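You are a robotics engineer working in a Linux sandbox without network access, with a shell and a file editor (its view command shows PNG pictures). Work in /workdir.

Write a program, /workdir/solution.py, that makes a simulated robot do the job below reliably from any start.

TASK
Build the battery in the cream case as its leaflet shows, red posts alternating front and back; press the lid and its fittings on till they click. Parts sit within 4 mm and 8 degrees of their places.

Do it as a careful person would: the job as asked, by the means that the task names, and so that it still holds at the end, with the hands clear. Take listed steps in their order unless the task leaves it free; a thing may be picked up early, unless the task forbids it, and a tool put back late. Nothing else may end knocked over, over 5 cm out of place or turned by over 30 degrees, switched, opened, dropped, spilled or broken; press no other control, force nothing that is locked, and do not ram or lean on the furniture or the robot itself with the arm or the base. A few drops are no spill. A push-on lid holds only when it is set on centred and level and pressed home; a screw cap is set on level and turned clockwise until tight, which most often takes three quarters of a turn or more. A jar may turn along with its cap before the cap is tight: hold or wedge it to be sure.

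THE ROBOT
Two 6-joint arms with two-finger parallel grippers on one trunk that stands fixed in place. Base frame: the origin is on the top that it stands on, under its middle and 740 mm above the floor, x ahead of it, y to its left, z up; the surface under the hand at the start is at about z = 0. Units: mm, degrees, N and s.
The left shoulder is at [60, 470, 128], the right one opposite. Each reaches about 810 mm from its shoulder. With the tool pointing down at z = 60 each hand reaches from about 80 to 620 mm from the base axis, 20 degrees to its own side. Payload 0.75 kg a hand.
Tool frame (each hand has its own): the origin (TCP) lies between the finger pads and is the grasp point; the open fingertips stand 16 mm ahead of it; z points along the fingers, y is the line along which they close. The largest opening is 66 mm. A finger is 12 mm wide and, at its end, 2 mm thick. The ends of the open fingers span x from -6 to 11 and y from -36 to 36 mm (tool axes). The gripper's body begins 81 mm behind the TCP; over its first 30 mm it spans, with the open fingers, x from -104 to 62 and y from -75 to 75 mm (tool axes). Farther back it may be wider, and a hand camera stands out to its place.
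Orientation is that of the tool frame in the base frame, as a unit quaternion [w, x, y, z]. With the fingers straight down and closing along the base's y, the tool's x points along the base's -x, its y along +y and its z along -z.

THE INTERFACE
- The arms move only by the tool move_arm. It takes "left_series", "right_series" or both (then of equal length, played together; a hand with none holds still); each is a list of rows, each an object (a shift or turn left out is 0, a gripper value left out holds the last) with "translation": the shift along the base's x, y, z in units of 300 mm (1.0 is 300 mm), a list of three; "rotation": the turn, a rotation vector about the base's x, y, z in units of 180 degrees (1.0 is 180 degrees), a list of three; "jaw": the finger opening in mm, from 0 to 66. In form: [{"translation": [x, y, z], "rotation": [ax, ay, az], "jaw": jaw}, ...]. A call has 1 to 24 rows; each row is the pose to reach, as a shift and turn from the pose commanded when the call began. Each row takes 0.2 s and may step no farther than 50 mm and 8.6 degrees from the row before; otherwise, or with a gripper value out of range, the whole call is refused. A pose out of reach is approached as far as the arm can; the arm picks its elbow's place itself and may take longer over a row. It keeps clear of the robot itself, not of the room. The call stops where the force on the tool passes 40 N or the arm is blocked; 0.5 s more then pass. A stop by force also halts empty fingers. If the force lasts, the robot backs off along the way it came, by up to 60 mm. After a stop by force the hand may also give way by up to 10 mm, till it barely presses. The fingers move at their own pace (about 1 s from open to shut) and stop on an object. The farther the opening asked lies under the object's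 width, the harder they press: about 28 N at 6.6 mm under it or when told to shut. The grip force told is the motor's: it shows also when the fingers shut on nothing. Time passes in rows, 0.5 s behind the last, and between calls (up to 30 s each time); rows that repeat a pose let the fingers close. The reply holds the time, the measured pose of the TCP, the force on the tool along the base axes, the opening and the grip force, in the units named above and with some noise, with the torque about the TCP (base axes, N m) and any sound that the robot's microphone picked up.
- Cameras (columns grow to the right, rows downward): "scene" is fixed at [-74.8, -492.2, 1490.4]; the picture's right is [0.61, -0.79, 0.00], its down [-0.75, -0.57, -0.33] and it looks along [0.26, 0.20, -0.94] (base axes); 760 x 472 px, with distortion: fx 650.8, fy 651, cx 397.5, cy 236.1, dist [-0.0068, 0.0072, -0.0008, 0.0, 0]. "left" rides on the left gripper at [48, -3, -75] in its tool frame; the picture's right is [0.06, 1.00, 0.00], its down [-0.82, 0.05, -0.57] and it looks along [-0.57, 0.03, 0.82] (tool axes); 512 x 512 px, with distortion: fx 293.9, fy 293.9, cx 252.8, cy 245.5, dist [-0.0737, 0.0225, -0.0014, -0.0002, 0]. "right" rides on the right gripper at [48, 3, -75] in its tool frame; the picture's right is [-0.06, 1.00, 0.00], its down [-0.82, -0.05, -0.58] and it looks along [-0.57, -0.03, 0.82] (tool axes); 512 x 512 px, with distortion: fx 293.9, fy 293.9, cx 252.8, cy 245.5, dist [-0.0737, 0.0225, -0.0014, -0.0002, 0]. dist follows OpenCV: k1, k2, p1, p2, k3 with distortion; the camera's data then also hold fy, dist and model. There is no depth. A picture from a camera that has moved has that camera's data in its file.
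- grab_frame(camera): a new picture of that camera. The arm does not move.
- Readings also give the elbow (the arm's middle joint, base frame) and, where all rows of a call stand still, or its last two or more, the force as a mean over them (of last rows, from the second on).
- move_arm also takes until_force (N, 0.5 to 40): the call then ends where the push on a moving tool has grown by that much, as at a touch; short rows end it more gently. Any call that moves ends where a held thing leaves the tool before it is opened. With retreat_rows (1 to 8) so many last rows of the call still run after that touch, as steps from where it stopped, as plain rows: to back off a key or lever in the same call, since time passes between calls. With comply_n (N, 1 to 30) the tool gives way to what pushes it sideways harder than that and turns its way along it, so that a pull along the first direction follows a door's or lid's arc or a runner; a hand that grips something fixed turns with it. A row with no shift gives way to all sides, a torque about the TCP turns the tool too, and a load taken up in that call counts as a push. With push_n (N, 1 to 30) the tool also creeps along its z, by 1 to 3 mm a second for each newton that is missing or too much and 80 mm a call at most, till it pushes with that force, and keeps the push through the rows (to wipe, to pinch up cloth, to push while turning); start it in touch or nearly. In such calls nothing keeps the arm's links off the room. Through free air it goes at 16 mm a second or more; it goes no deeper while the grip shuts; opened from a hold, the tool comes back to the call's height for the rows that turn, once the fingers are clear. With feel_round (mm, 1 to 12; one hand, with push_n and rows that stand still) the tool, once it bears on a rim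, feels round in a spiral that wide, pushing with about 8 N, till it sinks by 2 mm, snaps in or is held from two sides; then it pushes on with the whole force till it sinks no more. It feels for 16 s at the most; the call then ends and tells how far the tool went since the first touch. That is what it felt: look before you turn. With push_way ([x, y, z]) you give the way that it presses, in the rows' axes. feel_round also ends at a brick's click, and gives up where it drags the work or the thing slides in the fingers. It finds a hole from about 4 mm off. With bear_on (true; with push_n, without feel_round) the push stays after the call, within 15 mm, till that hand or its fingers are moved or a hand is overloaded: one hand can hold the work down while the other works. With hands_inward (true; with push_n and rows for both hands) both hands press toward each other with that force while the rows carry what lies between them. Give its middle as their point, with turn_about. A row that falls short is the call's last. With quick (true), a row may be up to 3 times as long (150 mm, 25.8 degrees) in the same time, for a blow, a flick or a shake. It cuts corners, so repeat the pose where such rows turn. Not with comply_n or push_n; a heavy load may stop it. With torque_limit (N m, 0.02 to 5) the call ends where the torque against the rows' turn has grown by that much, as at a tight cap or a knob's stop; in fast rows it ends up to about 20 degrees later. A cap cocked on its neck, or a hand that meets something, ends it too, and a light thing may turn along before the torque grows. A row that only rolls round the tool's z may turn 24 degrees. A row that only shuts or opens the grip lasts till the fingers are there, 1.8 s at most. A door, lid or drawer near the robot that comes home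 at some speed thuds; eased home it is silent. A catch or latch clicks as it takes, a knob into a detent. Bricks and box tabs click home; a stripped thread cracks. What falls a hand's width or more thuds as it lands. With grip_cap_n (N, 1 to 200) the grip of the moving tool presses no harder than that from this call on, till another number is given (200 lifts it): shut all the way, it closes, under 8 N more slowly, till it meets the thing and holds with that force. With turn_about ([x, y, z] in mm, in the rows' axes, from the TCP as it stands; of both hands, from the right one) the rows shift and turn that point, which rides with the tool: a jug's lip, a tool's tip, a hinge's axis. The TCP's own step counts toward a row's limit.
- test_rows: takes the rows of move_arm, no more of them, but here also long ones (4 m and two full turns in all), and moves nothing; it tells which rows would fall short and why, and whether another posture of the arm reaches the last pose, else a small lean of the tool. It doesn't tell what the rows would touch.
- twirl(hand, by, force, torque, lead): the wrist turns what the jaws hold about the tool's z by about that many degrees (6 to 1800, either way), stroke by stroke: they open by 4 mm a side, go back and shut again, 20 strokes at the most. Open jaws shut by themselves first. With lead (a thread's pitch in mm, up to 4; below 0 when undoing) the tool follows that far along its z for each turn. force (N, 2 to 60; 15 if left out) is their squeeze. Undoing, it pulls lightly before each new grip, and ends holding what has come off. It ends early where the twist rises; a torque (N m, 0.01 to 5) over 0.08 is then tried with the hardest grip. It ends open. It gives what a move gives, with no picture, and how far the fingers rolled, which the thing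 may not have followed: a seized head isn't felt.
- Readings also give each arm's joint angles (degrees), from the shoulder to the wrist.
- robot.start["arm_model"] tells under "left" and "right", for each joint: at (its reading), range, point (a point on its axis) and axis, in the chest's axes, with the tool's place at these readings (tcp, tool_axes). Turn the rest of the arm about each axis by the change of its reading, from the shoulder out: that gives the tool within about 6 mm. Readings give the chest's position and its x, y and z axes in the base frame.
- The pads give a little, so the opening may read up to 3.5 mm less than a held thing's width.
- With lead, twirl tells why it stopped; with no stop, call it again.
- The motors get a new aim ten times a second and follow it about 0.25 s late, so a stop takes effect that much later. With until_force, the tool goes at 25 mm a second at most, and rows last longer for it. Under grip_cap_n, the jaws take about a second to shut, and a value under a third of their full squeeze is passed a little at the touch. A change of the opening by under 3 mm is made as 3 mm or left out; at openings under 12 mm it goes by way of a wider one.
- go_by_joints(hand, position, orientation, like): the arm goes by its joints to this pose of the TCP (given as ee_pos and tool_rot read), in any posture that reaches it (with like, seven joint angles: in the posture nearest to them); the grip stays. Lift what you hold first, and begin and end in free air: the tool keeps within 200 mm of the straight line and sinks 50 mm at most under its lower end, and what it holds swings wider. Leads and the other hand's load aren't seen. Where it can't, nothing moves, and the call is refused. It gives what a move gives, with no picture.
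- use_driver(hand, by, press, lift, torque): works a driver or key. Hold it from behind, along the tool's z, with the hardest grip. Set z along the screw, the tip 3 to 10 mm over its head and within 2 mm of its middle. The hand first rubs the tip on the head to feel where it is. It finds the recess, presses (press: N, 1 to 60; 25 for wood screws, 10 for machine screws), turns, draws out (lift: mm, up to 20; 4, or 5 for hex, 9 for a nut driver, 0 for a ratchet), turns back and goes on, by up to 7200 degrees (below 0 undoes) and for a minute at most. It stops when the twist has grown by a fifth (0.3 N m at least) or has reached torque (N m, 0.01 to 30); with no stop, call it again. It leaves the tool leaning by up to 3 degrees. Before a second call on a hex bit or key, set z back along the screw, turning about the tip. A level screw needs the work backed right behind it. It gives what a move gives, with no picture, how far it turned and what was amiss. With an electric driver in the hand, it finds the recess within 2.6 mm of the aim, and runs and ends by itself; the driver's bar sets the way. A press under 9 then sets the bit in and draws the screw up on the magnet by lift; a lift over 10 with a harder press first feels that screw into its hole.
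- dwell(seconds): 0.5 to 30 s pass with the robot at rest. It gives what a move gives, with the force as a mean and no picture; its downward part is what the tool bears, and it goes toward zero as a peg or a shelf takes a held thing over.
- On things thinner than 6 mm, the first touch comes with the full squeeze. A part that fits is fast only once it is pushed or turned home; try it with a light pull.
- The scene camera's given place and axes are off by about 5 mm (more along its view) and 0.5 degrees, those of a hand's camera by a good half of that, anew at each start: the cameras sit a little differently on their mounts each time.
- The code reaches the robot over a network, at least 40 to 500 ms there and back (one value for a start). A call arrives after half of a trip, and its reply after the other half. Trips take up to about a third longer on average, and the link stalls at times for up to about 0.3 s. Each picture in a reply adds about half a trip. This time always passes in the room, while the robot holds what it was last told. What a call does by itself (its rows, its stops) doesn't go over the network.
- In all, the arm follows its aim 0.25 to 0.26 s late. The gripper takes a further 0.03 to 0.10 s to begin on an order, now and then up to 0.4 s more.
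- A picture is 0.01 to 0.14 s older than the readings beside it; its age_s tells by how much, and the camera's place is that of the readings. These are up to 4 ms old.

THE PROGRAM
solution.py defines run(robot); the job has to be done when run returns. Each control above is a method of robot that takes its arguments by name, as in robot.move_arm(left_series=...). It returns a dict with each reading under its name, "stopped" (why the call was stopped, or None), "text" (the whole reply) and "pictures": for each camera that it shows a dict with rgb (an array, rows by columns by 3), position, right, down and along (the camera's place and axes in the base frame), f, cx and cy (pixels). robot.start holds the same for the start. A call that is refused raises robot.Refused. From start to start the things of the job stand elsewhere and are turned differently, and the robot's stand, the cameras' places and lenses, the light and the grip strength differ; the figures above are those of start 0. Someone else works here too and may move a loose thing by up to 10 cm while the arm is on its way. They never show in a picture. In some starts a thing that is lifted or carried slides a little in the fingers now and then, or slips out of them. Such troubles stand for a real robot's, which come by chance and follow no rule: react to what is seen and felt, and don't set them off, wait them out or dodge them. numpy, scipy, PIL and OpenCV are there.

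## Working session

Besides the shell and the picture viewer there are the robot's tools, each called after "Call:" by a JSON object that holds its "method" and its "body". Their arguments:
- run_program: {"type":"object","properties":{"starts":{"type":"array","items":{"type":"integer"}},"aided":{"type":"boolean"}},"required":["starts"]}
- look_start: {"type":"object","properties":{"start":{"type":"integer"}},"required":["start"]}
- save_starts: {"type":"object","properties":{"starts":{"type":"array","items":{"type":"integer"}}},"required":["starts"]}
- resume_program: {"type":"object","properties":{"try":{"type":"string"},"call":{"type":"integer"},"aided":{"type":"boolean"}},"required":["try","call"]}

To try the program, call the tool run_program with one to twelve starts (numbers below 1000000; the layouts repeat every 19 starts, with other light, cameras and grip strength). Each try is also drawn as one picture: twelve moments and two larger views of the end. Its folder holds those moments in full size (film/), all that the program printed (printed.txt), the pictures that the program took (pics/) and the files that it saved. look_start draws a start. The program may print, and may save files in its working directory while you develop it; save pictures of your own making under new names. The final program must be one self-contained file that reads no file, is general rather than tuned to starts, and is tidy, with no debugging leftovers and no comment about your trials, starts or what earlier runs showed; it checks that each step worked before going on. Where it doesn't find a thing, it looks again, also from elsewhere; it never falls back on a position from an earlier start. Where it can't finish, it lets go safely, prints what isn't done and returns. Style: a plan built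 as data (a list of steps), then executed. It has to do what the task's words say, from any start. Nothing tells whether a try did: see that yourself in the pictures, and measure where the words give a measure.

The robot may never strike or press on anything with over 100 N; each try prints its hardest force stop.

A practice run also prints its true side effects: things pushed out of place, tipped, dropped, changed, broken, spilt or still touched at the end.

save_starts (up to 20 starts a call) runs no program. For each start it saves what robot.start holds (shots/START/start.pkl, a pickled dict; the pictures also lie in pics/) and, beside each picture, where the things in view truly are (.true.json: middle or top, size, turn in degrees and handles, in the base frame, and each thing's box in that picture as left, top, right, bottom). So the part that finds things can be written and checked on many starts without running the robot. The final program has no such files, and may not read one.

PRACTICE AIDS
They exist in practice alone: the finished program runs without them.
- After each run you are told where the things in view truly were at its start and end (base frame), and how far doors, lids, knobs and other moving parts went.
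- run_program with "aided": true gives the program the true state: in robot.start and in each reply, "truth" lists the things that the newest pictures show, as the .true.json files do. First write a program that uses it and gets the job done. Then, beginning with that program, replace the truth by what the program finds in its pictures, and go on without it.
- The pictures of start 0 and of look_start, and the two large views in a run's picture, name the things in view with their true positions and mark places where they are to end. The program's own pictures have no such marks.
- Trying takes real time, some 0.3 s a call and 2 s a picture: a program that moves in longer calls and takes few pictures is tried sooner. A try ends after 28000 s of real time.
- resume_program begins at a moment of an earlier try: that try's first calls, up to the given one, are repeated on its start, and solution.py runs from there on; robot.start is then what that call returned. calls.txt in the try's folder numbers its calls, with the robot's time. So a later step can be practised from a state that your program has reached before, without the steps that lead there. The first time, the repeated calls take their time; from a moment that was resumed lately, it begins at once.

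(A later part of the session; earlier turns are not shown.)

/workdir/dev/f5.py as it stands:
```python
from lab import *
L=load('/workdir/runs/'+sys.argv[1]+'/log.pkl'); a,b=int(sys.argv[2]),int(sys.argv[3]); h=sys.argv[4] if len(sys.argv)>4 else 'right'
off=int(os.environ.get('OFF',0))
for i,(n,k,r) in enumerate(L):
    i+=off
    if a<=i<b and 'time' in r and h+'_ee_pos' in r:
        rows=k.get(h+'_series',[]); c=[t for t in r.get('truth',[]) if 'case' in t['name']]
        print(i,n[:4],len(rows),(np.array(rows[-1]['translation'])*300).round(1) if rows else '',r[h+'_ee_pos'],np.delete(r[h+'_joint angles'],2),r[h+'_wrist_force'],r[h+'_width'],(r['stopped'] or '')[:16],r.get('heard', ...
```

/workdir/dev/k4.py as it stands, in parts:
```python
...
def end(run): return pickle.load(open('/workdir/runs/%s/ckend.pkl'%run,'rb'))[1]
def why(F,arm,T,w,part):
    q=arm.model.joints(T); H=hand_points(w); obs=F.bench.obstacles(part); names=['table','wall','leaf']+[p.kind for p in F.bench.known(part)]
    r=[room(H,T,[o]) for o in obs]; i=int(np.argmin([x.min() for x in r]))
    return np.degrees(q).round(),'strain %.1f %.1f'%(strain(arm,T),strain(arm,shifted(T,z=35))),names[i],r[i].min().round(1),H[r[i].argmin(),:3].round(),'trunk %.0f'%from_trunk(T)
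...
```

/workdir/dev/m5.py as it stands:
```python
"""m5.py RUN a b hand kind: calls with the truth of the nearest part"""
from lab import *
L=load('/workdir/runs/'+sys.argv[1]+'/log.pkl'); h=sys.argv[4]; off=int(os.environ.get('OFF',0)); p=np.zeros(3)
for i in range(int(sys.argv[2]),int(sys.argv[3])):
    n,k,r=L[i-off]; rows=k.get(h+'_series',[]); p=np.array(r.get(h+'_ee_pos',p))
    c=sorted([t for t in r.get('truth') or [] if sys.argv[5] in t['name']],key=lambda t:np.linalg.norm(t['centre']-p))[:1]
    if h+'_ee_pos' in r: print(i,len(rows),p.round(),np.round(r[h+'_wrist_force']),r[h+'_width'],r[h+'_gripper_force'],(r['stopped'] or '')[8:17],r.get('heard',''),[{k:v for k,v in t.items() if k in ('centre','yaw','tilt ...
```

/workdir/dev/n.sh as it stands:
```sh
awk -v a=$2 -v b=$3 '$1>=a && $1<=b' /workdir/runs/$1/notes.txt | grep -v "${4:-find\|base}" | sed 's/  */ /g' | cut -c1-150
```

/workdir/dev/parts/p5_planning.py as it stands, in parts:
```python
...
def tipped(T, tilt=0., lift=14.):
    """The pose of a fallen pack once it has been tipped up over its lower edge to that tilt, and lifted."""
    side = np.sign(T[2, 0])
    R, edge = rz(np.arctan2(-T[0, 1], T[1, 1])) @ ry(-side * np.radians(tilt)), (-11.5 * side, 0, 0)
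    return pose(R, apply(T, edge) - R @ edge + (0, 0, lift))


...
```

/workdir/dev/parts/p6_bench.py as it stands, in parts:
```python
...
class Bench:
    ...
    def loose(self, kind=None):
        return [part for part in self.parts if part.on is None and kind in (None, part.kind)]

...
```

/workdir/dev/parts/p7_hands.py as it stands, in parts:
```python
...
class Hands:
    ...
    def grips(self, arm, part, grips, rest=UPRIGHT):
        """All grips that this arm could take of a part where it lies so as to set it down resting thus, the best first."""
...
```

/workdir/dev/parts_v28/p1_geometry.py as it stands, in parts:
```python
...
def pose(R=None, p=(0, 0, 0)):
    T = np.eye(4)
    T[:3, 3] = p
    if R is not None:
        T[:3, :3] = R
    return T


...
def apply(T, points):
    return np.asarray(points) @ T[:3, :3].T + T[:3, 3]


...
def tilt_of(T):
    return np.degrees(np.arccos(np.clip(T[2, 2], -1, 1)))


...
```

Call:
{"method": "run_program", "body": {"starts": [30,34,49,53,19,21,22,23,25,27], "aided": true}}

```text
start 30: the program ran to its end; ended at 1097 s after 927 calls; force stops 0; side effects: none; picture: runs/030_start30/film.png
truly, at the start (base frame, mm): empty battery case middle [295.0, -135.0, 46.0], turned 112.0 degrees; plate pack middle [192.0, -53.0, 52.0], turned 4.0 degrees; plate pack middle [214.0, 287.0, 19.0], turned 81.0 degrees; plate pack middle [91.0, 47.0, 56.0], turned 108.0 degrees; plate pack middle [457.0, 24.0, 52.0], turned 107.0 degrees; plate pack middle [229.0, 128.0, 60.0], turned 91.0 degrees; plate pack middle [436.0, 141.0, 52.0], turned 41.0 degrees; cell link middle [416.0, -429.0, 5.0], turned -104.0 degrees; cell link middle [361.0, -363.0, 5.0], turned 179.0 degrees; cell link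 middle [284.0, -413.0, 5.0], turned 127.0 degrees; cell link middle [230.0, -406.0, 5.0], turned -91.0 degrees; cell link middle [532.0, -311.0, 5.0], turned 18.0 degrees; terminal pillar middle [346.0, -313.0, 20.0], turned -180.0 degrees; blue battery lid middle [440.0, -106.0, 20.0], turned -89.0 degrees; yellow vent strip middle [231.0, -321.0, 10.0], turned -42.0 degrees; yellow vent strip middle [148.0, -175.0, 10.0], turned -176.0 degrees
truly, at the end (base frame, mm): empty battery case middle [294.0, -136.0, 46.0], turned 112.0 degrees; plate pack middle [267.0, -71.0, 57.0], turned -68.0 degrees; plate pack middle [300.0, -149.0, 57.0], turned 112.0 degrees; plate pack middle [278.0, -96.0, 57.0], turned 112.0 degrees; plate pack middle [288.0, -123.0, 57.0], turned -68.0 degrees; blue battery lid middle [294.0, -136.0, 108.0], turned 112.0 degrees; yellow vent strip middle [301.0, -178.0, 129.0], turned -68.0 degrees; yellow vent strip middle [270.0, -100.0, 129.0], turned -68.0 degrees; green charge eye middle [313.0, -113.0, 127.0], turned 42.0 degrees; red post cap middle [340.0, -193.0, 127.0], turned -1.0 degrees; black post cap middle [288.0, -63.0, 127.0], turned -56.0 degrees; refilled battery middle [298.0, 480.0, 58.0], turned -90.0 degrees; red terminal boot middle [343.0, 350.0, 15.0], turned -90.0 degrees; brass thumb nut middle [284.0, 350.0, 6.0], turned -90.0 degrees; black terminal boot middle [343.0, 294.0, 15.0], turned -90.0 degrees; brass thumb nut middle [284.0, 294.0, 6.0], turned -90.0 degrees
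The battery is built.

start 34: the program ran to its end; ended at 1237 s after 987 calls; force stops 3, the hardest at 40 N; side effects: none; picture: runs/030_start34/film.png
truly, at the start (base frame, mm): empty battery case middle [289.0, -246.0, 46.0], turned -90.0 degrees; plate pack middle [265.0, 84.0, 60.0], turned -90.0 degrees; plate pack middle [477.0, -39.0, 52.0], turned -21.0 degrees; plate pack middle [557.0, 89.0, 52.0], turned 112.0 degrees; plate pack middle [129.0, -51.0, 52.0], turned -140.0 degrees; plate pack middle [371.0, 22.0, 60.0], turned -90.0 degrees; plate pack middle [304.0, 192.0, 29.0], turned -130.0 degrees; cell link middle [383.0, -472.0, 5.0], turned -91.0 degrees; cell link middle [195.0, -298.0, 5.0], turned 20.0 degrees; cell link middle [218.0, -416.0, 5.0], turned 75.0 degrees; cell link middle [164.0, -191.0, 5.0], turned 154.0 degrees; cell link middle [153.0, -602.0, 5.0], turned -150.0 degrees; terminal pillar middle [320.0, -101.0, 20.0], turned 21.0 degrees; terminal pillar middle [63.0, -313.0, 20.0], turned -134.0 degrees; blue battery lid middle [465.0, -263.0, 20.0], turned -89.0 degrees; yellow vent strip middle [471.0, -602.0, 10.0], turned 61.0 degrees
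truly, at the end (base frame, mm): empty battery case middle [291.0, -246.0, 46.0], turned -89.0 degrees; plate pack middle [292.0, -315.0, 57.0], turned 91.0 degrees; plate pack middle [290.0, -176.0, 57.0], turned -89.0 degrees; cell link middle [313.0, -190.0, 98.0], turned 91.0 degrees; cell link middle [315.0, -245.0, 98.0], turned -89.0 degrees; terminal pillar middle [270.0, -316.0, 113.0], turned 171.0 degrees; terminal pillar middle [268.0, -176.0, 113.0], turned -105.0 degrees; blue battery lid middle [291.0, -246.0, 108.0], turned -89.0 degrees; yellow vent strip middle [299.0, -204.0, 129.0], turned 91.0 degrees; yellow vent strip middle [300.0, -288.0, 129.0], turned -89.0 degrees; green charge eye middle [265.0, -260.0, 127.0], turned -48.0 degrees; red post cap middle [268.0, -176.0, 127.0], turned 133.0 degrees; black post cap middle [270.0, -316.0, 127.0], turned -158.0 degrees; refilled battery middle [298.0, 380.0, 58.0], turned -90.0 degrees; red terminal boot middle [343.0, 250.0, 15.0], turned -90.0 degrees; long valve cover middle [398.0, 530.0, 7.0], turned -90.0 degrees
The battery is built.

start 49: the program ran to its end; ended at 1046 s after 904 calls; force stops 0; side effects: none; picture: runs/030_start49/film.png
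truly, at the start (base frame, mm): empty battery case middle [295.0, -135.0, 46.0], turned 112.0 degrees; plate pack middle [192.0, -53.0, 52.0], turned 4.0 degrees; plate pack middle [214.0, 287.0, 19.0], turned 81.0 degrees; plate pack middle [91.0, 47.0, 56.0], turned 108.0 degrees; plate pack middle [457.0, 24.0, 52.0], turned 107.0 degrees; plate pack middle [229.0, 128.0, 60.0], turned 91.0 degrees; plate pack middle [436.0, 141.0, 52.0], turned 41.0 degrees; cell link middle [416.0, -429.0, 5.0], turned -104.0 degrees; cell link middle [361.0, -363.0, 5.0], turned 179.0 degrees; cell link middle [284.0, -413.0, 5.0], turned 127.0 degrees; cell link middle [230.0, -406.0, 5.0], turned -91.0 degrees; cell link middle [532.0, -311.0, 5.0], turned 18.0 degrees; terminal pillar middle [346.0, -313.0, 20.0], turned -180.0 degrees; terminal pillar middle [141.0, -273.0, 20.0], turned -116.0 degrees; blue battery lid middle [440.0, -106.0, 20.0], turned -89.0 degrees; yellow vent strip middle [231.0, -321.0, 10.0], turned -42.0 degrees
truly, at the end (base frame, mm): empty battery case middle [295.0, -133.0, 46.0], turned 112.0 degrees; plate pack middle [269.0, -69.0, 57.0], turned -68.0 degrees; plate pack middle [279.0, -94.0, 57.0], turned 112.0 degrees; blue battery lid middle [295.0, -133.0, 108.0], turned 112.0 degrees; yellow vent strip middle [303.0, -176.0, 129.0], turned -68.0 degrees; yellow vent strip middle [271.0, -98.0, 129.0], turned -68.0 degrees; green charge eye middle [314.0, -111.0, 127.0], turned 22.0 degrees; red post cap middle [342.0, -190.0, 127.0], turned -2.0 degrees; black post cap middle [290.0, -60.0, 127.0], turned 86.0 degrees; refilled battery middle [298.0, 480.0, 58.0], turned -90.0 degrees; red terminal boot middle [343.0, 350.0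, 15.0], turned -90.0 degrees; brass thumb nut middle [284.0, 350.0, 6.0], turned -90.0 degrees; black terminal boot middle [343.0, 294.0, 15.0], turned -90.0 degrees; terminal spacer middle [230.0, 350.0, 5.0], turned -90.0 degrees; brass thumb nut middle [284.0, 294.0, 6.0], turned -90.0 degrees; terminal spacer middle [234.0, 304.0, 5.0], turned -91.0 degrees
The battery is built.

start 53: the program ran to its end; ended at 675 s after 477 calls; force stops 1, the hardest at 40 N; side effects: sb boot0 tipped; sb boot0 was pushed out of place; picture: runs/030_start53/film.png
truly, at the start (base frame, mm): empty battery case middle [289.0, -246.0, 46.0], turned -90.0 degrees; plate pack middle [265.0, 84.0, 60.0], turned -90.0 degrees; plate pack middle [477.0, -39.0, 52.0], turned -21.0 degrees; plate pack middle [557.0, 89.0, 52.0], turned 112.0 degrees; plate pack middle [129.0, -51.0, 52.0], turned -140.0 degrees; plate pack middle [371.0, 22.0, 60.0], turned -90.0 degrees; plate pack middle [304.0, 192.0, 29.0], turned -130.0 degrees; cell link middle [383.0, -472.0, 5.0], turned -91.0 degrees; cell link middle [195.0, -298.0, 5.0], turned 20.0 degrees; cell link middle [218.0, -416.0, 5.0], turned 75.0 degrees; cell link middle [164.0, -191.0, 5.0], turned 154.0 degrees; terminal pillar middle [320.0, -101.0, 20.0], turned 21.0 degrees; terminal pillar middle [63.0, -313.0, 20.0], turned -134.0 degrees; blue battery lid middle [466.0, -262.0, 20.0], turned -89.0 degrees; yellow vent strip middle [471.0, -602.0, 10.0], turned 61.0 degrees; yellow vent strip middle [382.0, -211.0, 10.0], turned 74.0 degrees
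truly, at the end (base frame, mm): empty battery case middle [289.0, -247.0, 46.0], turned -90.0 degrees; plate pack middle [289.0, -289.0, 57.0], turned -90.0 degrees; plate pack middle [289.0, -204.0, 57.0], turned 90.0 degrees; plate pack middle [289.0, -260.0, 57.0], turned 90.0 degrees; plate pack middle [288.0, -177.0, 57.0], turned -90.0 degrees; plate pack middle [289.0, -232.0, 57.0], turned -90.0 degrees; plate pack middle [319.0, 197.0, 18.0], turned -6.0 degrees; cell link middle [383.0, -472.0, 5.0], turned -91.0 degrees; cell link middle [195.0, -298.0, 5.0], turned 20.0 degrees; cell link middle [218.0, -416.0, 5.0], turned 75.0 degrees; cell link middle [164.0, -191.0, 5.0], turned 154.0 degrees; terminal pillar middle [320.0, -101.0, 20.0], turned 21.0 degrees; terminal pillar middle [63.0, -313.0, 20.0], turned -134.0 degrees; blue battery lid middle [466.0, -262.0, 20.0], turned -89.0 degrees; yellow vent strip middle [471.0, -602.0, 10.0], turned 61.0 degrees; yellow vent strip middle [382.0, -211.0, 10.0], turned 74.0 degrees
Stopped: something is in the way of the fingers. Not done: pack in cell 6, link from cell 1 to 2, link from cell 3 to 4, link from cell 5 to 6, link from cell 2 to 3, link from cell 4 to 5, pillar on cell 1, pillar on cell 6, lid, charge eye, vent strip at the + end, vent strip at the - end, red cap, black cap.

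start 19: the program ran to its end; ended at 953 s after 835 calls; force stops 0; side effects: none; picture: runs/030_start19/film.png
truly, at the start (base frame, mm): empty battery case middle [275.0, -175.0, 46.0], turned 134.0 degrees; plate pack middle [135.0, 11.0, 52.0], turned 5.0 degrees; plate pack middle [123.0, -147.0, 52.0], turned -129.0 degrees; plate pack middle [478.0, 116.0, 52.0], turned -80.0 degrees; plate pack middle [389.0, 160.0, 52.0], turned 165.0 degrees; plate pack middle [188.0, 138.0, 52.0], turned 1.0 degrees; plate pack middle [480.0, -10.0, 52.0], turned -16.0 degrees; cell link middle [95.0, -219.0, 5.0], turned 26.0 degrees; cell link middle [418.0, -360.0, 5.0], turned -117.0 degrees; cell link middle [312.0, -440.0, 5.0], turned 144.0 degrees; cell link middle [221.0, -627.0, 5.0], turned -164.0 degrees; cell link middle [321.0, -568.0, 5.0], turned -22.0 degrees; terminal pillar middle [529.0, -457.0, 20.0], turned 108.0 degrees; terminal pillar middle [239.0, -439.0, 20.0], turned 45.0 degrees; blue battery lid middle [436.0, -189.0, 20.0], turned -85.0 degrees; yellow vent strip middle [241.0, -344.0, 10.0], turned 80.0 degrees
truly, at the end (base frame, mm): empty battery case middle [277.0, -173.0, 46.0], turned 134.0 degrees; plate pack middle [287.0, -182.0, 57.0], turned 133.0 degrees; plate pack middle [326.0, -224.0, 57.0], turned 133.0 degrees; plate pack middle [228.0, -122.0, 57.0], turned -46.0 degrees; plate pack middle [267.0, -162.0, 57.0], turned -47.0 degrees; plate pack middle [248.0, -142.0, 57.0], turned 134.0 degrees; plate pack middle [306.0, -202.0, 57.0], turned -47.0 degrees; cell link middle [262.0, -187.0, 98.0], turned 134.0 degrees; cell link middle [300.0, -228.0, 98.0], turned -47.0 degrees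; cell link middle [274.0, -136.0, 98.0], turned -46.0 degrees; cell link middle [223.0, -147.0, 98.0], turned 133.0 degrees; terminal pillar middle [244.0, -106.0, 113.0], turned -88.0 degrees; terminal pillar middle [342.0, -208.0, 113.0], turned -31.0 degrees; blue battery lid middle [277.0, -173.0, 108.0], turned 134.0 degrees; yellow vent strip middle [241.0, -149.0, 129.0], turned -46.0 degrees; yellow vent strip middle [299.0, -209.0, 129.0], turned 134.0 degrees
The battery is built.

start 21: the program ran to its end; ended at 1196 s after 981 calls; force stops 0; side effects: none; picture: runs/030_start21/film.png
truly, at the start (base frame, mm): empty battery case middle [273.0, -79.0, 46.0], turned 137.0 degrees; plate pack middle [132.0, 77.0, 52.0], turned 139.0 degrees; plate pack middle [272.0, 255.0, 52.0], turned 140.0 degrees; plate pack middle [54.0, 158.0, 52.0], turned -177.0 degrees; plate pack middle [467.0, 61.0, 52.0], turned -29.0 degrees; plate pack middle [481.0, 200.0, 52.0], turned 144.0 degrees; plate pack middle [371.0, 60.0, 60.0], turned -90.0 degrees; cell link middle [372.0, -487.0, 5.0], turned -91.0 degrees; cell link middle [298.0, -352.0, 5.0], turned 45.0 degrees; cell link middle [466.0, -336.0, 5.0], turned 139.0 degrees; cell link middle [367.0, -302.0, 5.0], turned -3.0 degrees; cell link middle [169.0, -278.0, 5.0], turned -91.0 degrees; terminal pillar middle [252.0, -292.0, 20.0], turned -137.0 degrees; terminal pillar middle [368.0, -248.0, 20.0], turned 94.0 degrees; blue battery lid middle [445.0, -119.0, 20.0], turned -90.0 degrees; yellow vent strip middle [303.0, -226.0, 10.0], turned -172.0 degrees
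truly, at the end (base frame, mm): empty battery case middle [273.0, -78.0, 46.0], turned 137.0 degrees; plate pack middle [264.0, -68.0, 57.0], turned -43.0 degrees; plate pack middle [243.0, -48.0, 57.0], turned 137.0 degrees; plate pack middle [304.0, -107.0, 57.0], turned -43.0 degrees; plate pack middle [222.0, -29.0, 57.0], turned -43.0 degrees; plate pack middle [283.0, -87.0, 57.0], turned 137.0 degrees; cell link middle [259.0, -92.0, 98.0], turned 136.0 degrees; cell link middle [299.0, -131.0, 98.0], turned 137.0 degrees; blue battery lid middle [273.0, -78.0, 108.0], turned 137.0 degrees; yellow vent strip middle [237.0, -55.0, 129.0], turned -44.0 degrees; yellow vent strip middle [298.0, -113.0, 129.0], turned 137.0 degrees; green charge eye middle [281.0, -49.0, 127.0], turned -110.0 degrees; red post cap middle [339.0, -110.0, 127.0], turned -134.0 degrees; black post cap middle [238.0, -14.0, 127.0], turned 137.0 degrees; refilled battery middle [298.0, 480.0, 58.0], turned -90.0 degrees; red terminal boot middle [343.0, 350.0, 15.0], turned -90.0 degrees
The battery is built.

start 22: the program ran to its end; ended at 1529 s after 963 calls; force stops 1, the hardest at 40 N; side effects: none; picture: runs/030_start22/film.png
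truly, at the start (base frame, mm): empty battery case middle [275.0, -93.0, 46.0], turned -93.0 degrees; plate pack middle [432.0, 69.0, 52.0], turned 17.0 degrees; plate pack middle [430.0, 235.0, 52.0], turned -12.0 degrees; plate pack middle [184.0, -23.0, 52.0], turned 164.0 degrees; plate pack middle [547.0, 139.0, 52.0], turned 82.0 degrees; plate pack middle [326.0, 130.0, 60.0], turned -89.0 degrees; plate pack middle [360.0, -49.0, 52.0], turned 179.0 degrees; cell link middle [64.0, -68.0, 5.0], turned -59.0 degrees; cell link middle [316.0, -238.0, 5.0], turned 172.0 degrees; cell link middle [130.0, -254.0, 5.0], turned -152.0 degrees; cell link middle [75.0, -341.0, 5.0], turned -97.0 degrees; cell link middle [352.0, -297.0, 5.0], turned -95.0 degrees; terminal pillar middle [358.0, -501.0, 20.0], turned 63.0 degrees; terminal pillar middle [251.0, -357.0, 20.0], turned 167.0 degrees; blue battery lid middle [433.0, -110.0, 20.0], turned -90.0 degrees; yellow vent strip middle [464.0, -412.0, 10.0], turned -28.0 degrees
truly, at the end (base frame, mm): empty battery case middle [276.0, -90.0, 46.0], turned -93.0 degrees; plate pack middle [275.0, -132.0, 57.0], turned -93.0 degrees; plate pack middle [273.0, -161.0, 57.0], turned 87.0 degrees; plate pack middle [280.0, -20.0, 57.0], turned -93.0 degrees; plate pack middle [275.0, -103.0, 57.0], turned 87.0 degrees; plate pack middle [279.0, -48.0, 57.0], turned 87.0 degrees; plate pack middle [277.0, -75.0, 57.0], turned -93.0 degrees; cell link middle [256.0, -60.0, 98.0], turned 87.0 degrees; cell link middle [302.0, -34.0, 98.0], turned -93.0 degrees; cell link middle [296.0, -147.0, 98.0], turned -93.0 degrees; terminal pillar middle [251.0, -159.0, 113.0], turned 150.0 degrees; terminal pillar middle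 [258.0, -18.0, 113.0], turned 103.0 degrees; blue battery lid middle [276.0, -90.0, 108.0], turned -93.0 degrees; yellow vent strip middle [287.0, -49.0, 129.0], turned -93.0 degrees; yellow vent strip middle [282.0, -133.0, 129.0], turned -94.0 degrees; green charge eye middle [249.0, -103.0, 127.0], turned 104.0 degrees
The battery is built.

start 23: the program ran to its end; ended at 50 s after 28 calls; force stops 0; side effects: none; picture: runs/030_start23/film.png
truly, at the start (base frame, mm): empty battery case middle [241.0, -109.0, 46.0], turned 93.0 degrees; plate pack middle [240.0, 232.0, 52.0], turned -95.0 degrees; plate pack middle [180.0, 176.0, 56.0], turned 114.0 degrees; plate pack middle [464.0, 109.0, 52.0], turned -5.0 degrees; plate pack middle [509.0, 209.0, 52.0], turned 59.0 degrees; plate pack middle [154.0, 29.0, 52.0], turned -44.0 degrees; plate pack middle [371.0, 60.0, 60.0], turned -90.0 degrees; cell link middle [125.0, -64.0, 5.0], turned 79.0 degrees; cell link middle [87.0, -160.0, 5.0], turned 63.0 degrees; cell link middle [393.0, -543.0, 5.0], turned 119.0 degrees; cell link middle [333.0, -497.0, 5.0], turned -27.0 degrees; cell link middle [64.0, -345.0, 5.0], turned 42.0 degrees; terminal pillar middle [185.0, -369.0, 20.0], turned -127.0 degrees; terminal pillar middle [116.0, -360.0, 20.0], turned 177.0 degrees; blue battery lid middle [393.0, -108.0, 20.0], turned -63.0 degrees; yellow vent strip middle [318.0, -258.0, 10.0], turned 175.0 degrees
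truly, at the end (base frame, mm): empty battery case middle [241.0, -109.0, 46.0], turned 93.0 degrees; plate pack middle [240.0, 232.0, 52.0], turned -95.0 degrees; plate pack middle [180.0, 176.0, 56.0], turned 114.0 degrees; plate pack middle [464.0, 109.0, 52.0], turned -5.0 degrees; plate pack middle [509.0, 209.0, 52.0], turned 59.0 degrees; plate pack middle [154.0, 29.0, 52.0], turned -44.0 degrees; plate pack middle [371.0, 60.0, 60.0], turned -90.0 degrees; cell link middle [125.0, -64.0, 5.0], turned 79.0 degrees; cell link middle [87.0, -160.0, 5.0], turned 63.0 degrees; cell link middle [393.0, -543.0, 5.0], turned 119.0 degrees; cell link middle [333.0, -497.0, 5.0], turned -27.0 degrees; cell link middle [64.0, -345.0, 5.0], turned 42.0 degrees; terminal pillar middle [185.0, -369.0, 20.0], turned -127.0 degrees; terminal pillar middle [116.0, -360.0, 20.0], turned 177.0 degrees; blue battery lid middle [393.0, -108.0, 20.0], turned -63.0 degrees; yellow vent strip middle [318.0, -258.0, 10.0], turned 175.0 degrees
Stopped: no free way for the right arm. Not done: pack in cell 1, pack in cell 3, pack in cell 5, pack in cell 2, pack in cell 4, pack in cell 6, link from cell 1 to 2, link from cell 3 to 4, link from cell 5 to 6, link from cell 2 to 3, link from cell 4 to 5, pillar on cell 1, pillar on cell 6, lid, charge eye, vent strip at the + end, vent strip at the - end, red cap, black cap.

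start 25: the program ran to its end; ended at 634 s after 472 calls; force stops 0; side effects: none; picture: runs/030_start25/film.png
truly, at the start (base frame, mm): empty battery case middle [262.0, -135.0, 46.0], turned -92.0 degrees; plate pack middle [459.0, 145.0, 52.0], turned 10.0 degrees; plate pack middle [167.0, 89.0, 52.0], turned -35.0 degrees; plate pack middle [140.0, -181.0, 52.0], turned -164.0 degrees; plate pack middle [161.0, 242.0, 52.0], turned 59.0 degrees; plate pack middle [480.0, 51.0, 52.0], turned -162.0 degrees; plate pack middle [241.0, 13.0, 52.0], turned 97.0 degrees; cell link middle [385.0, -261.0, 5.0], turned 160.0 degrees; cell link middle [352.0, -324.0, 5.0], turned 16.0 degrees; cell link middle [58.0, -191.0, 5.0], turned -30.0 degrees; cell link middle [170.0, 7.0, 5.0], turned -100.0 degrees; cell link middle [206.0, -532.0, 5.0], turned -11.0 degrees; terminal pillar middle [228.0, -285.0, 20.0], turned 47.0 degrees; terminal pillar middle [185.0, -471.0, 20.0], turned -9.0 degrees; blue battery lid middle [460.0, -119.0, 20.0], turned -93.0 degrees; yellow vent strip middle [142.0, -60.0, 10.0], turned -21.0 degrees
truly, at the end (base frame, mm): empty battery case middle [262.0, -134.0, 46.0], turned -92.0 degrees; plate pack middle [261.0, -148.0, 57.0], turned 88.0 degrees; plate pack middle [262.0, -176.0, 57.0], turned -92.0 degrees; plate pack middle [264.0, -63.0, 57.0], turned -92.0 degrees; plate pack middle [264.0, -93.0, 57.0], turned 88.0 degrees; plate pack middle [508.0, 27.0, 12.0], turned 123.0 degrees; plate pack middle [262.0, -121.0, 57.0], turned -92.0 degrees; cell link middle [385.0, -261.0, 5.0], turned 160.0 degrees; cell link middle [352.0, -324.0, 5.0], turned 16.0 degrees; cell link middle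 [58.0, -191.0, 5.0], turned -30.0 degrees; cell link middle [170.0, 7.0, 5.0], turned -100.0 degrees; cell link middle [206.0, -532.0, 5.0], turned -11.0 degrees; terminal pillar middle [228.0, -285.0, 20.0], turned 47.0 degrees; terminal pillar middle [185.0, -471.0, 20.0], turned -9.0 degrees; blue battery lid middle [460.0, -119.0, 20.0], turned -93.0 degrees; yellow vent strip middle [142.0, -60.0, 10.0], turned -21.0 degrees
Stopped: no pack can be gripped where it lies. Not done: pack in cell 6, link from cell 1 to 2, link from cell 3 to 4, link from cell 5 to 6, link from cell 2 to 3, link from cell 4 to 5, pillar on cell 1, pillar on cell 6, lid, charge eye, vent strip at the + end, vent strip at the - end, red cap, black cap.

start 27: the program ran to its end; ended at 1169 s after 883 calls; force stops 0; side effects: none; picture: runs/030_start27/film.png
truly, at the start (base frame, mm): empty battery case middle [276.0, -132.0, 46.0], turned -92.0 degrees; plate pack middle [136.0, 219.0, 52.0], turned -20.0 degrees; plate pack middle [494.0, 175.0, 52.0], turned -24.0 degrees; plate pack middle [101.0, -78.0, 52.0], turned 19.0 degrees; plate pack middle [371.0, 184.0, 60.0], turned -90.0 degrees; plate pack middle [481.0, 80.0, 52.0], turned 170.0 degrees; plate pack middle [371.0, 60.0, 60.0], turned -90.0 degrees; cell link middle [381.0, -231.0, 5.0], turned 177.0 degrees; cell link middle [371.0, -402.0, 5.0], turned 113.0 degrees; cell link middle [489.0, -362.0, 5.0], turned -26.0 degrees; cell link middle [289.0, -481.0, 5.0], turned -88.0 degrees; cell link middle [189.0, -57.0, 5.0], turned -41.0 degrees; terminal pillar middle [110.0, -160.0, 20.0], turned -180.0 degrees; terminal pillar middle [242.0, 3.0, 20.0], turned -21.0 degrees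; blue battery lid middle [456.0, -85.0, 20.0], turned -92.0 degrees; yellow vent strip middle [22.0, -269.0, 10.0], turned -159.0 degrees
truly, at the end (base frame, mm): empty battery case middle [274.0, -134.0, 46.0], turned -91.0 degrees; plate pack middle [276.0, -92.0, 57.0], turned 89.0 degrees; plate pack middle [272.0, -204.0, 57.0], turned 88.0 degrees; plate pack middle [275.0, -64.0, 57.0], turned -91.0 degrees; plate pack middle [274.0, -147.0, 57.0], turned 89.0 degrees; plate pack middle [272.0, -177.0, 57.0], turned -91.0 degrees; plate pack middle [273.0, -120.0, 57.0], turned -91.0 degrees; cell link middle [251.0, -162.0, 98.0], turned 89.0 degrees; cell link middle [298.0, -78.0, 98.0], turned -91.0 degrees; cell link middle [252.0, -105.0, 98.0], turned 89.0 degrees; terminal pillar middle [254.0, -63.0, 113.0], turned -32.0 degrees; terminal pillar middle [250.0, -203.0, 113.0], turned 68.0 degrees; blue battery lid middle [274.0, -134.0, 108.0], turned -92.0 degrees; yellow vent strip middle [284.0, -92.0, 129.0], turned 88.0 degrees; yellow vent strip middle [282.0, -176.0, 129.0], turned 88.0 degrees; green charge eye middle [247.0, -147.0, 127.0], turned 17.0 degrees
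The battery is built.
```

```bash
cd /workdir/dev; python3 m4.py 030 | cut -c1-170; ./n.sh 030_start23 0 99 'xx' | tail -5; tail -3 ../runs/030_start23/notes.txt | cut -c1-600
```

```text
== 030_start19 90 cpu {'snap': 6} relays 5 push 0 sunk 20 lowered 19
== 030_start21 101 cpu {'snap': 6} relays 5 push 0 sunk 29 lowered 19
== 030_start22 125 cpu {'snap': 6} relays 6 push 0 sunk 21 lowered 21
    456  769 TROUBLE link from cell 3 to 4 the link slipped out of the fingers
    488  814 TROUBLE link from cell 3 to 4 the link slipped out of the fingers
    515  852 TROUBLE link from cell 3 to 4 the link is not where it was
   stop 455 in row 7 (right hand): the held thing left the tool; the commanded  [350, -294, 146] [30, -1, 0, 108, 3, 74, -56]
   stop 487 in row 6 (right hand): the held thing left the tool; the commanded  [318, -240, 108] [36, 7, 0, 106, 9, 75, 41]
   stop 817 in row 3 (right hand): the force on the tool passed its limit at 40 [286, -46, 144] [61, 25, 0, 71, 2, 84, -26]
== 030_start23 4 cpu {} relays 0 push 0 sunk 0 lowered 0
== 030_start25 94 cpu {} relays 4 push 0 sunk 5 lowered 5
    270  378 TROUBLE pack in cell 2 the pack slipped out of the fingers
    397  558 TROUBLE pack in cell 6 no pack can be gripped where it lies
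    469  622 TROUBLE pack in cell 6 no pack can be gripped where it lies
   stop 269 in row 8 (left hand): the held thing left the tool; the commanded p [454, 86, 192] [39, 28, 0, 60, 14, 76, 146]
== 030_start27 95 cpu {'snap': 6} relays 5 push 0 sunk 21 lowered 19
== 030_start30 106 cpu {'snap': 6} relays 5 push 0 sunk 23 lowered 21
    891 1054 TROUBLE black cap the black cap does not sit home
== 030_start34 144 cpu {'snap': 6} relays 5 push 1 sunk 19 lowered 19
    205  275 TROUBLE pack in cell 5 the pack cannot be seated as it is held
    936 1177 TROUBLE black cap the black cap is not where it was
   stop 403 in row 7 (left hand): the force on the tool passed its limit at 40  [522, 80, 71] [52, 49, 0, 51, -40, 73, -98]
   stop 404 in row 9 (left hand): the force on the tool passed its limit at 40  [521, 80, 93] [52, 49, 0, 47, -39, 78, -102]
   stop 405 in row 7 (left hand): the force on the tool passed its limit at 40  [518, 82, 96] [52, 49, 0, 46, -38, 79, -103]
== 030_start49 113 cpu {'snap': 6} relays 5 push 0 sunk 20 lowered 19
== 030_start53 175 cpu {} relays 10 push 0 sunk 5 lowered 5
    289  379 TROUBLE pack in cell 4 the pack slipped out of the fingers
    384  524 TROUBLE pack in cell 6 something is in the way of the fingers
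    393  535 TROUBLE pack in cell 6 something is in the way of the fingers
    402  547 TROUBLE pack in cell 6 something is in the way of the fingers
    414  566 TROUBLE pack in cell 6 the left hand has met something
    426  580 TROUBLE pack in cell 6 something is in the way of the fingers
    443  601 TROUBLE pack in cell 6 the pack slipped out of the fingers
    473  668 TROUBLE pack in cell 6 something is in the way of the fingers
   stop 288 in row 15 (left hand): the held thing left the tool; the commanded  [311, 164, 104] [44, 3, 0, 114, 19, 50, -54]
   stop 414 in row 1 (left hand): the force on the tool passed its limit at 40  [308, 234, 35] [33, 2, 0, 131, 33, 36, -81]
   stop 442 in row 4 (left hand): the held thing left the tool; the commanded p [301, 231, 43] [39, -2, 0, 133, 20, 32, -70]
   stop 444 in row 4 (left hand): the held thing left the tool; the commanded p [301, 230, 84] [39, -6, 0, 129, 16, 41, -65]
 18 26 sighting 0.89 [1. 1. 4. 2. 4. 2. 2.]
 20 28 sighting 0.92 [1. 2. 4. 3. 4. 2. 3. 1.]
 25 45 sighting 0.89 [1. 3. 4. 6. 4. 2. 2. 2. 5.]
 25 45 travel -4.241032017235511 idth: 65.9
 27 50 END cpu 4
chest position: [-0.0, -0.1, 128.0]
chest axes: [[1.0, 0.0, 0.0], [0.0, 1.0, 0.0], [0.0, 0.0, 1.0]]
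  27   50 END cpu 4
```

```bash
cd /workdir/dev; python3 f5.py 030_start23 17 28 | cut -c1-200; ./n.sh 030_start53 265 480 'base\|see\|sunk\|find pack 0.[1-4]\|inspect\|lowered\|anchor' | cut -c1-130 | sed -n '1,22p;38,100p'
```

```text
17 move 11 [-85.3 105.4   6.3] [249.0, -87.5, 206.8] [  56.    23.4   64.3   17.3  106.9 -135.4] [-7.3, -9.8, -3.9] 65.9   
19 move 6 [-72.7 -24.8  -9.1] [176.9, -111.5, 193.5] [  78.7   -1.9  100.3  -13.5   73.7 -111.4] [2.7, 8.1, 1.2] 65.9   
21 move 21 [ 148.4 -280.5   73.3] [327.1, -392.0, 270.7] [ 13.5 -14.9  97.9   3.9  97.  -56.3] [6.8, 2.8, 4.6] 65.9   
22 move 21 [0. 0. 0.] [326.6, -391.6, 271.1] [ 13.5 -15.   97.9   4.   97.   88.4] [7.1, 1.4, 4.0] 65.9   
23 move 21 [-169.1  220.6  -41.5] [156.4, -172.5, 232.6] [ 97.7  -8.9 109.8 -42.7  89.4 108.5] [-0.8, 0.5, 2.9] 65.9   
24 move 5 [-62.6  24.5 -48.8] [94.3, -148.6, 184.8] [112.8  -4.5 119.1 -52.1  82.1 116.3] [-0.1, 0.6, 3.4] 65.9   
26 move 16 [ 233.7 -244.3   93.4] [327.6, -391.2, 268.7] [ 13.8 -14.8  98.1   3.7  96.8   0.4] [0.4, -0.1, -4.3] 65.9   
27 move 0  [327.1, -391.0, 269.3] [ 13.8 -14.9  98.1   3.8  96.8   0. ] [0.2, 0.3, -3.9] 65.9   
 274 358 STEP 4 pack in cell 4 cpu 88
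 274 358 relay pack [307.42 139.4 18.1 -53.09 -68.03 -79.29] left 58 180 [152. 8. 0. 0. 0. 60.]
 278 365 confirm pack 0.65 169 0.65 169 [ 2.23 1.53 1.06 0.47 0.2 -1.4 ]
 280 367 confirm pack 0.67 341 0.69 172 [-0.57 0. -0.34 -0.05 -0.13 -0.24]
 286 371 confirm pack 0.72 338 0.74 166 [-0.43 -0.3 -0.23 -0.33 0.34 -0.27]
 289 379 TROUBLE pack in cell 4 the pack slipped out of the fingers
 312 402 find pack 0.59 0.53 870 [306.08 146.81 17.15 -73.51 -62.61 -64. ]
 312 402 relay pack [556.76 87.08 0.94 0.01 -0.17 111.64] left 23 140 [168. -24. 0. 0. 0. -60.]
 317 432 confirm pack 0.73 143 0.72 143 [ 0.25 0.06 0.04 0.06 -0.15 -0.01]
 319 434 confirm pack 0.72 266 0.7 123 [ 0.09 0.29 0.53 0.02 0.03 -0.08]
 326 440 confirm pack 0.71 87 0.71 87 [-0.22 0.16 0.04 0.04 0.17 0.09]
 329 445 held 0.39 -> 0.73 [-0.02 1.3 0.27 -0.03 0.05 0.3 ]
 338 460 confirm pack 0.64 121 0.64 121 [ 0.22 -1.85 2.05 -1.16 -0.28 0.12]
 338 460 direct [166.04 -24.45 2.98 -1.17 0.44 -60.07] 0.1 180
 342 467 confirm pack 0.63 180 0.63 180 [-0.9 1.25 -4.47 1.17 0.01 0.11]
 344 469 confirm pack 0.67 352 0.72 172 [ 0.08 -0.03 0.45 -0.02 -0.01 -0.08]
 353 476 confirm pack 0.65 164 0.65 163 [ 0.25 0.58 1.09 0.11 0.14 -0.05]
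 356 480 held 0.65 -> 0.66 [ 0.08 0.06 0.2 0.08 -0.06 0.04]
 374 506 STEP 5 pack in cell 6 cpu 114
 376 506 relay pack [306.08 146.81 17.15 -73.51 -62.61 -64. ] left 58 180 [152. 8. 0. 0. 0. 120.]
 380 518 confirm pack 0.65 151 0.66 151 [ 2.22 0.83 -0.2 0.82 2.69 2.01]
 382 520 confirm pack 0.6 243 0.58 99 [-1.18 0.13 -0.22 -0.47 0.48 -0.36]
 422 575 confirm pack 0.64 335 0.69 167 [-0.21 0.23 -0.14 -0.11 -0.12 0.38]
 426 580 TROUBLE pack in cell 6 something is in the way of the fingers
 428 582 relay pack [308.26 146.65 20.21 -73.98 -61.4 -61.2 ] left 58 180 [152. 8. 0. 0. 0. 60.]
 431 587 confirm pack 0.67 143 0.67 143 [ 0.96 -0.5 0.25 0.03 0.19 0.2 ]
 433 588 confirm pack 0.64 310 0.71 167 [-0.83 0.47 -0.27 -0.02 -0.18 -0.04]
 440 595 confirm pack 0.59 336 0.7 169 [ 0.09 -0.37 0.29 -0.58 0.16 0.59]
 443 601 TROUBLE pack in cell 6 the pack slipped out of the fingers
 465 626 find pack 0.68 0.63 849 [312.37 143.66 17.29 -77.83 -58.5 -67.15]
 465 626 relay pack [312.37 143.66 17.29 -77.83 -58.5 -67.15] left 58 180 [ 152. 8. 0. -0. -0. -120.]
 469 664 confirm pack 0.66 134 0.63 134 [ 1.7 0.91 0.05 0.63 1.38 -0.68]
 471 665 confirm pack 0.61 218 0.63 94 [ 0.03 0.06 -0.11 -0.13 -0.87 0.49]
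 473 668 TROUBLE pack in cell 6 something is in the way of the fingers
 476 675 END cpu 175
```

```bash
cd /workdir/dev; python3 m5.py 030_start53 279 292 left pack | cut -c1-170; python3 m5.py 030_start53 381 386 left pack | cut -c1-170; for r in 30 34 49; do c=$(grep -n 'relay pack' ../runs/030_start$r/notes.txt | awk '{gsub(/[][]/," "); if ($9>30||$9<-30||$10>30||$10<-30) print $2}' | head -1); echo $r $c; python3 m5.py 030_start$r $((c+8)) $((c+22)) left pack | cut -c1-150 | grep -v ' 6[56]\.[0-9] '; done;  K=0.8 PER=3 python3 show.py 030_start53 280 286 382 422 440 471
```

```text
279 3 [300. 229.  89.] [ 1. -0.  3.] 66.0 0.0   [{'centre': [304.0, 192.0, 29.0], 'yaw': -130.0, 'tilt': 78}]
281 2 [300. 227.  69.] [ 0. -0.  4.] 66.0 0.1   [{'centre': [304.0, 192.0, 29.0], 'yaw': -130.0, 'tilt': 78}]
282 2 [300. 228.  50.] [ 1. -1.  4.] 66.0 0.1   [{'centre': [304.0, 192.0, 29.0], 'yaw': -130.0, 'tilt': 78}]
283 1 [300. 224.  46.] [-5.  4.  1.] 66.0 0.1   [{'centre': [304.0, 192.0, 29.0], 'yaw': -130.0, 'tilt': 78}]
284 1 [300. 223.  46.] [ 0. -0. -4.] 66.0 0.1   [{'centre': [304.0, 192.0, 29.0], 'yaw': -130.0, 'tilt': 78}]
285 1 [301. 223.  48.] [ 3. -2. -5.] 66.0 0.1   [{'centre': [304.0, 192.0, 29.0], 'yaw': -130.0, 'tilt': 78}]
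287 2 [301. 223.  49.] [ 1. -1.  0.] 59.2 10.0   [{'centre': [304.0, 192.0, 29.0], 'yaw': -123.0, 'tilt': 76}]
288 15 [311. 164. 104.] [ 1. -2.  1.] 36.8 0.0 in row 15  [{'centre': [308.0, 200.0, 19.0], 'yaw': -1.0, 'tilt': 90}]
289 6 [311. 165. 103.] [ 0.  1. -0.] 9.6 0.1   [{'centre': [308.0, 200.0, 19.0], 'yaw': -1.0, 'tilt': 90}]
290 5 [312. 164. 186.] [ 1. -1. -4.] 0.0 2.3   [{'centre': [308.0, 200.0, 19.0], 'yaw': -1.0, 'tilt': 90}]
291 0 [313. 163. 187.] [ 6. -6.  1.] 0.0 1.9   [{'centre': [308.0, 200.0, 19.0], 'yaw': -1.0, 'tilt': 90}]
381 4 [310. 243.  73.] [ 0. -1.  3.] 66.0 0.1   [{'centre': [308.0, 200.0, 19.0], 'yaw': -1.0, 'tilt': 90}]
383 3 [309. 244.  52.] [1. 0. 3.] 66.0 0.1   [{'centre': [308.0, 200.0, 19.0], 'yaw': -1.0, 'tilt': 90}]
384 2 [311. 234.  43.] [-1. -4. 16.] 65.6 0.1   [{'centre': [308.0, 200.0, 19.0], 'yaw': -1.0, 'tilt': 90}]
385 7 [307. 235. 169.] [ 2. -2. -4.] 66.0 0.0   [{'centre': [307.0, 200.0, 19.0], 'yaw': 0.0, 'tilt': 90}]
30 391
404 2 [219. 321.  33.] [ 3. -2.  3.] 57.7 8.7   [{'centre': [213.0, 287.0, 19.0], 'yaw': 81.0, 'tilt': 81}]
405 14 [209. 263.  87.] [-6.  7. -2.] 58.1 8.8   [{'centre': [205.0, 241.0, 51.0], 'yaw': 81.0, 'tilt': 30}]
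407 2 [209. 263.  87.] [-4.  6. -3.] 57.7 28.1   [{'centre': [205.0, 241.0, 51.0], 'yaw': 81.0, 'tilt': 30}]
408 5 [208. 230. 104.] [-3.  6. -6.] 57.7 27.4   [{'centre': [201.0, 221.0, 62.0], 'yaw': 81.0, 'tilt': 10}]
410 2 [208. 230. 104.] [-5.  7. -7.] 57.7 28.8   [{'centre': [202.0, 222.0, 62.0], 'yaw': 81.0, 'tilt': 10}]
411 7 [208. 230. 234.] [  0.  -2. -10.] 57.7 28.5   [{'centre': [201.0, 221.0, 191.0], 'yaw': 81.0, 'tilt': 9}]
34 314
330 2 [301. 221.  49.] [ 1. -2. -0.] 59.7 8.7   [{'centre': [304.0, 191.0, 29.0], 'yaw': -123.0, 'tilt': 76}]
331 15 [308. 165.  97.] [-5.  5. -5.] 58.1 9.8   [{'centre': [308.0, 156.0, 53.0], 'yaw': -88.0, 'tilt': 17}]
333 2 [308. 164.  97.] [-3.  4. -4.] 57.8 32.3   [{'centre': [308.0, 156.0, 53.0], 'yaw': -88.0, 'tilt': 16}]
334 5 [309. 129. 112.] [-5.  8. -6.] 57.8 31.9   [{'centre': [309.0, 137.0, 69.0], 'yaw': -88.0, 'tilt': 4}]
49 406
417 2 [220. 320.  33.] [-0.  1.  1.] 58.0 9.7   [{'centre': [214.0, 287.0, 19.0], 'yaw': 80.0, 'tilt': 82}]
418 14 [210. 264.  88.] [-4.  7. -2.] 58.0 10.1   [{'centre': [206.0, 243.0, 52.0], 'yaw': 82.0, 'tilt': 29}]
420 2 [210. 263.  88.] [-5.  6. -1.] 57.6 32.4   [{'centre': [206.0, 241.0, 52.0], 'yaw': 82.0, 'tilt': 29}]
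421 5 [208. 231. 105.] [-4.  6. -6.] 57.6 32.3   [{'centre': [202.0, 223.0, 62.0], 'yaw': 81.0, 'tilt': 9}]
423 2 [209. 231. 105.] [-4.  7. -7.] 57.6 32.3   [{'centre': [203.0, 223.0, 62.0], 'yaw': 81.0, 'tilt': 8}]
424 7 [209. 231. 233.] [ 0. -1. -9.] 57.6 32.2   [{'centre': [203.0, 223.0, 190.0], 'yaw': 81.0, 'tilt': 8}]
426 19 [138.  10. 233.] [ -3.  14. -11.] 57.6 32.3   [{'centre': [131.0, 6.0, 191.0], 'yaw': -150.0, 'tilt': 0}]
```

View /tmp/a.png

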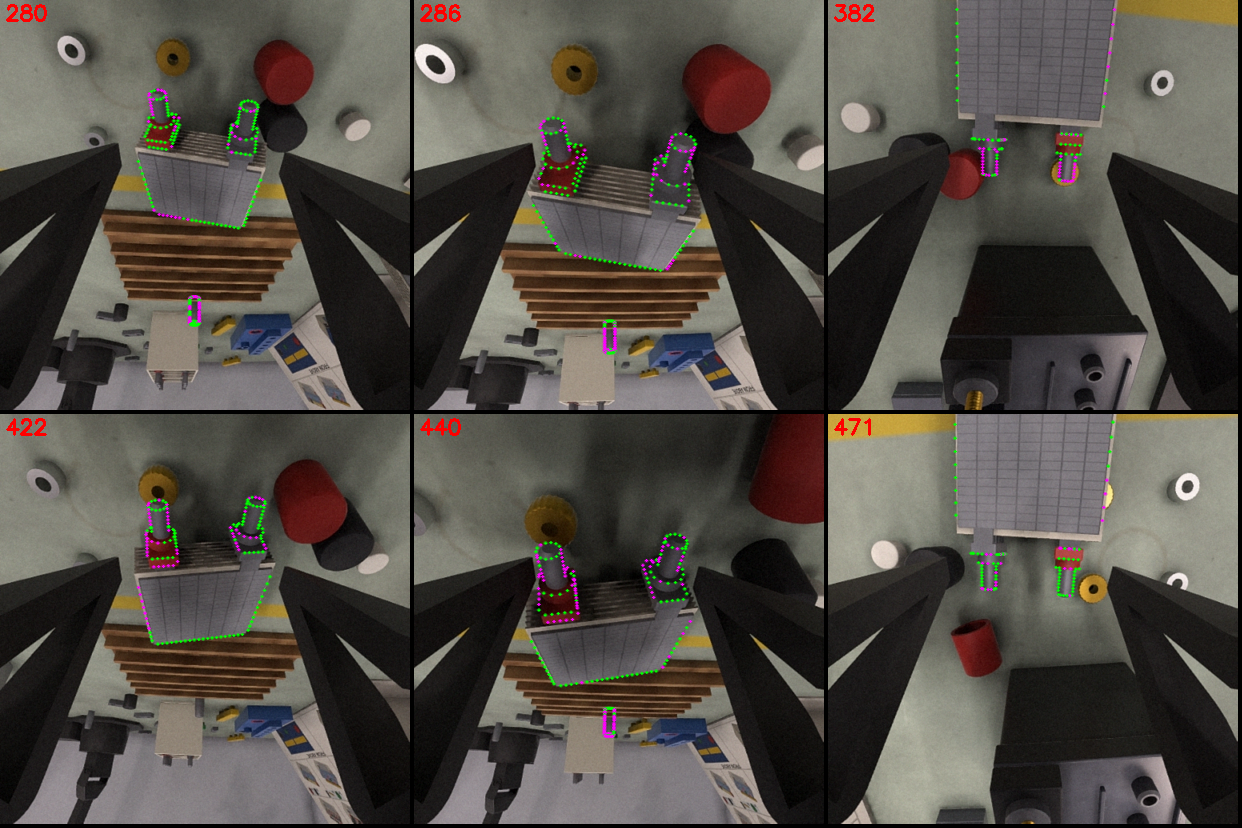

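```bash
cd /workdir/dev; cat > r10.py <<'EOF'
from k4 import *
F=end('030_start25'); p=F.bench.loose('pack')[0]; print(p.lost,p.T[:3,3],apply(p.T,(0,0,85)),p.T[:3,2]); print(F.bench.fixtures[2][0].boxes)
for arm in (F.bench.right,F.bench.left):
    for hold,c in KINDS['pack'].grips[0].holds[4:6]:
        U=tipped(p.T)@hold; print(arm.hand,'U',*why(F,arm,U,68,p))
        for lean in (0,-20,20):
            R=U[:3,:3]@ry(np.radians(lean)); T=pose(R,apply(p.T,(0,0,85))-R@PADS); print('   ',lean,round(tilt_of(inv(p.T)@T)),*why(F,arm,T,68,p))
EOF
python3 r10.py | sed 's/np.float64//g' | cut -c1-400; python3 m5.py 030_start25 264 272 left pack | cut -c1-170;  K=0.8 PER=3 python3 show.py 030_start25 262 275 278
```

```text
False [472.74  77.34  13.18] [519.33   6.24  13.02] [ 0.55 -0.84 -0.  ]
[(((581.0149110606942), np.float32(-760.0), 0), (np.float32(836.0), np.float32(-320.0), (588.684504996209))), (((498.7958198728601), np.float32(-320.0), 0), (np.float32(746.0), np.float32(60.0), (552.0782071193869))), (((504.2770926187157), np.float32(60.0), 0), (np.float32(752.0), np.float32(120.0), (554.5186269778417))), (((581.0149110606942), np.float32(120.0), 0), (np.float32(836.0), np.float3
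right U [ 54.  64.  11.  -3. 104. -68.] strain inf inf table 20.0 [ -3. -34.  16.] trunk 336
    0 90 [ 46.  71.  11.  -3.  98. -76.] strain inf inf leaf -10.4 [ 20. -75. -70.] trunk 384
    -20 110 [ 40.  72.  11.  17.  94. -80.] strain inf inf leaf -28.1 [ 20. -75. -70.] trunk 401
    20 70 [ 52.  72.  11. -22. 102. -73.] strain inf inf leaf -4.3 [ 14. -45.   0.] trunk 363
right U [ 54.  64.  11.  -3. 104. 112.] strain inf inf table 20.0 [ -3. -34.  16.] trunk 337
    0 90 [ 46.  71.  11.  -3.  98. 104.] strain inf inf leaf -12.1 [-18.  75. -70.] trunk 386
    -20 70 [ 52.  72.  11. -22. 102. 107.] strain inf inf leaf -4.4 [-9. 45.  0.] trunk 365
    20 110 [ 40.  72.  11.  17.  94. 100.] strain inf inf leaf -44.4 [-112.   25.  -93.] trunk 403
left U [ -42.   50.   32.   -3.   99. -164.] strain inf inf table 20.0 [ -3. -34.  16.] trunk 336
    0 90 [ -44.   70.   11.   -3.  100. -167.] strain inf inf leaf -10.4 [ 20. -75. -70.] trunk 384
    -20 110 [ -45.   72.   11.    1.  118. -167.] strain inf inf leaf -28.1 [ 20. -75. -70.] trunk 401
    20 70 [ -42.   61.   31.   -8.   70. -164.] strain inf inf leaf -4.3 [ 14. -45.   0.] trunk 363
left U [-42.  54.  26.  -3. 102.  16.] strain inf inf table 20.0 [ -3. -34.  16.] trunk 337
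    0 90 [-44.  70.  11.  -3. 100.  13.] strain inf inf leaf -12.1 [-18.  75. -70.] trunk 386
    -20 70 [-42.  64.  24.  -8.  74.  16.] strain inf inf leaf -4.4 [-9. 45.  0.] trunk 365
    20 110 [-45.  72.  11.   1. 118.  13.] strain inf inf leaf -44.4 [-112.   25.  -93.] trunk 403
264 2 [479.  60.  69.] [-2.  2.  2.] 45.0 0.0   [{'centre': [480.0, 51.0, 52.0], 'yaw': -162.0, 'tilt': 0}]
265 1 [481.  59.  69.] [-0.  0.  3.] 45.0 0.1   [{'centre': [480.0, 51.0, 52.0], 'yaw': -162.0, 'tilt': 0}]
266 1 [481.  60.  67.] [ 1. -2.  4.] 45.0 0.1   [{'centre': [480.0, 51.0, 52.0], 'yaw': -162.0, 'tilt': 0}]
268 2 [481.  60.  67.] [0. 0. 3.] 22.9 33.2   [{'centre': [480.0, 51.0, 52.0], 'yaw': -162.0, 'tilt': 0}]
269 8 [454.  86. 192.] [-7.  6. -4.] 0.0 22.3 in row 8   [{'centre': [459.0, 145.0, 52.0], 'yaw': 10.0, 'tilt': 0}]
270 6 [454.  86. 192.] [-7.  6. -4.] 0.0 22.9   [{'centre': [459.0, 145.0, 52.0], 'yaw': 10.0, 'tilt': 0}]
271 0 [454.  86. 188.] [-1.  1.  2.] 0.0 22.5   [{'centre': [459.0, 145.0, 52.0], 'yaw': 10.0, 'tilt': 0}]
```

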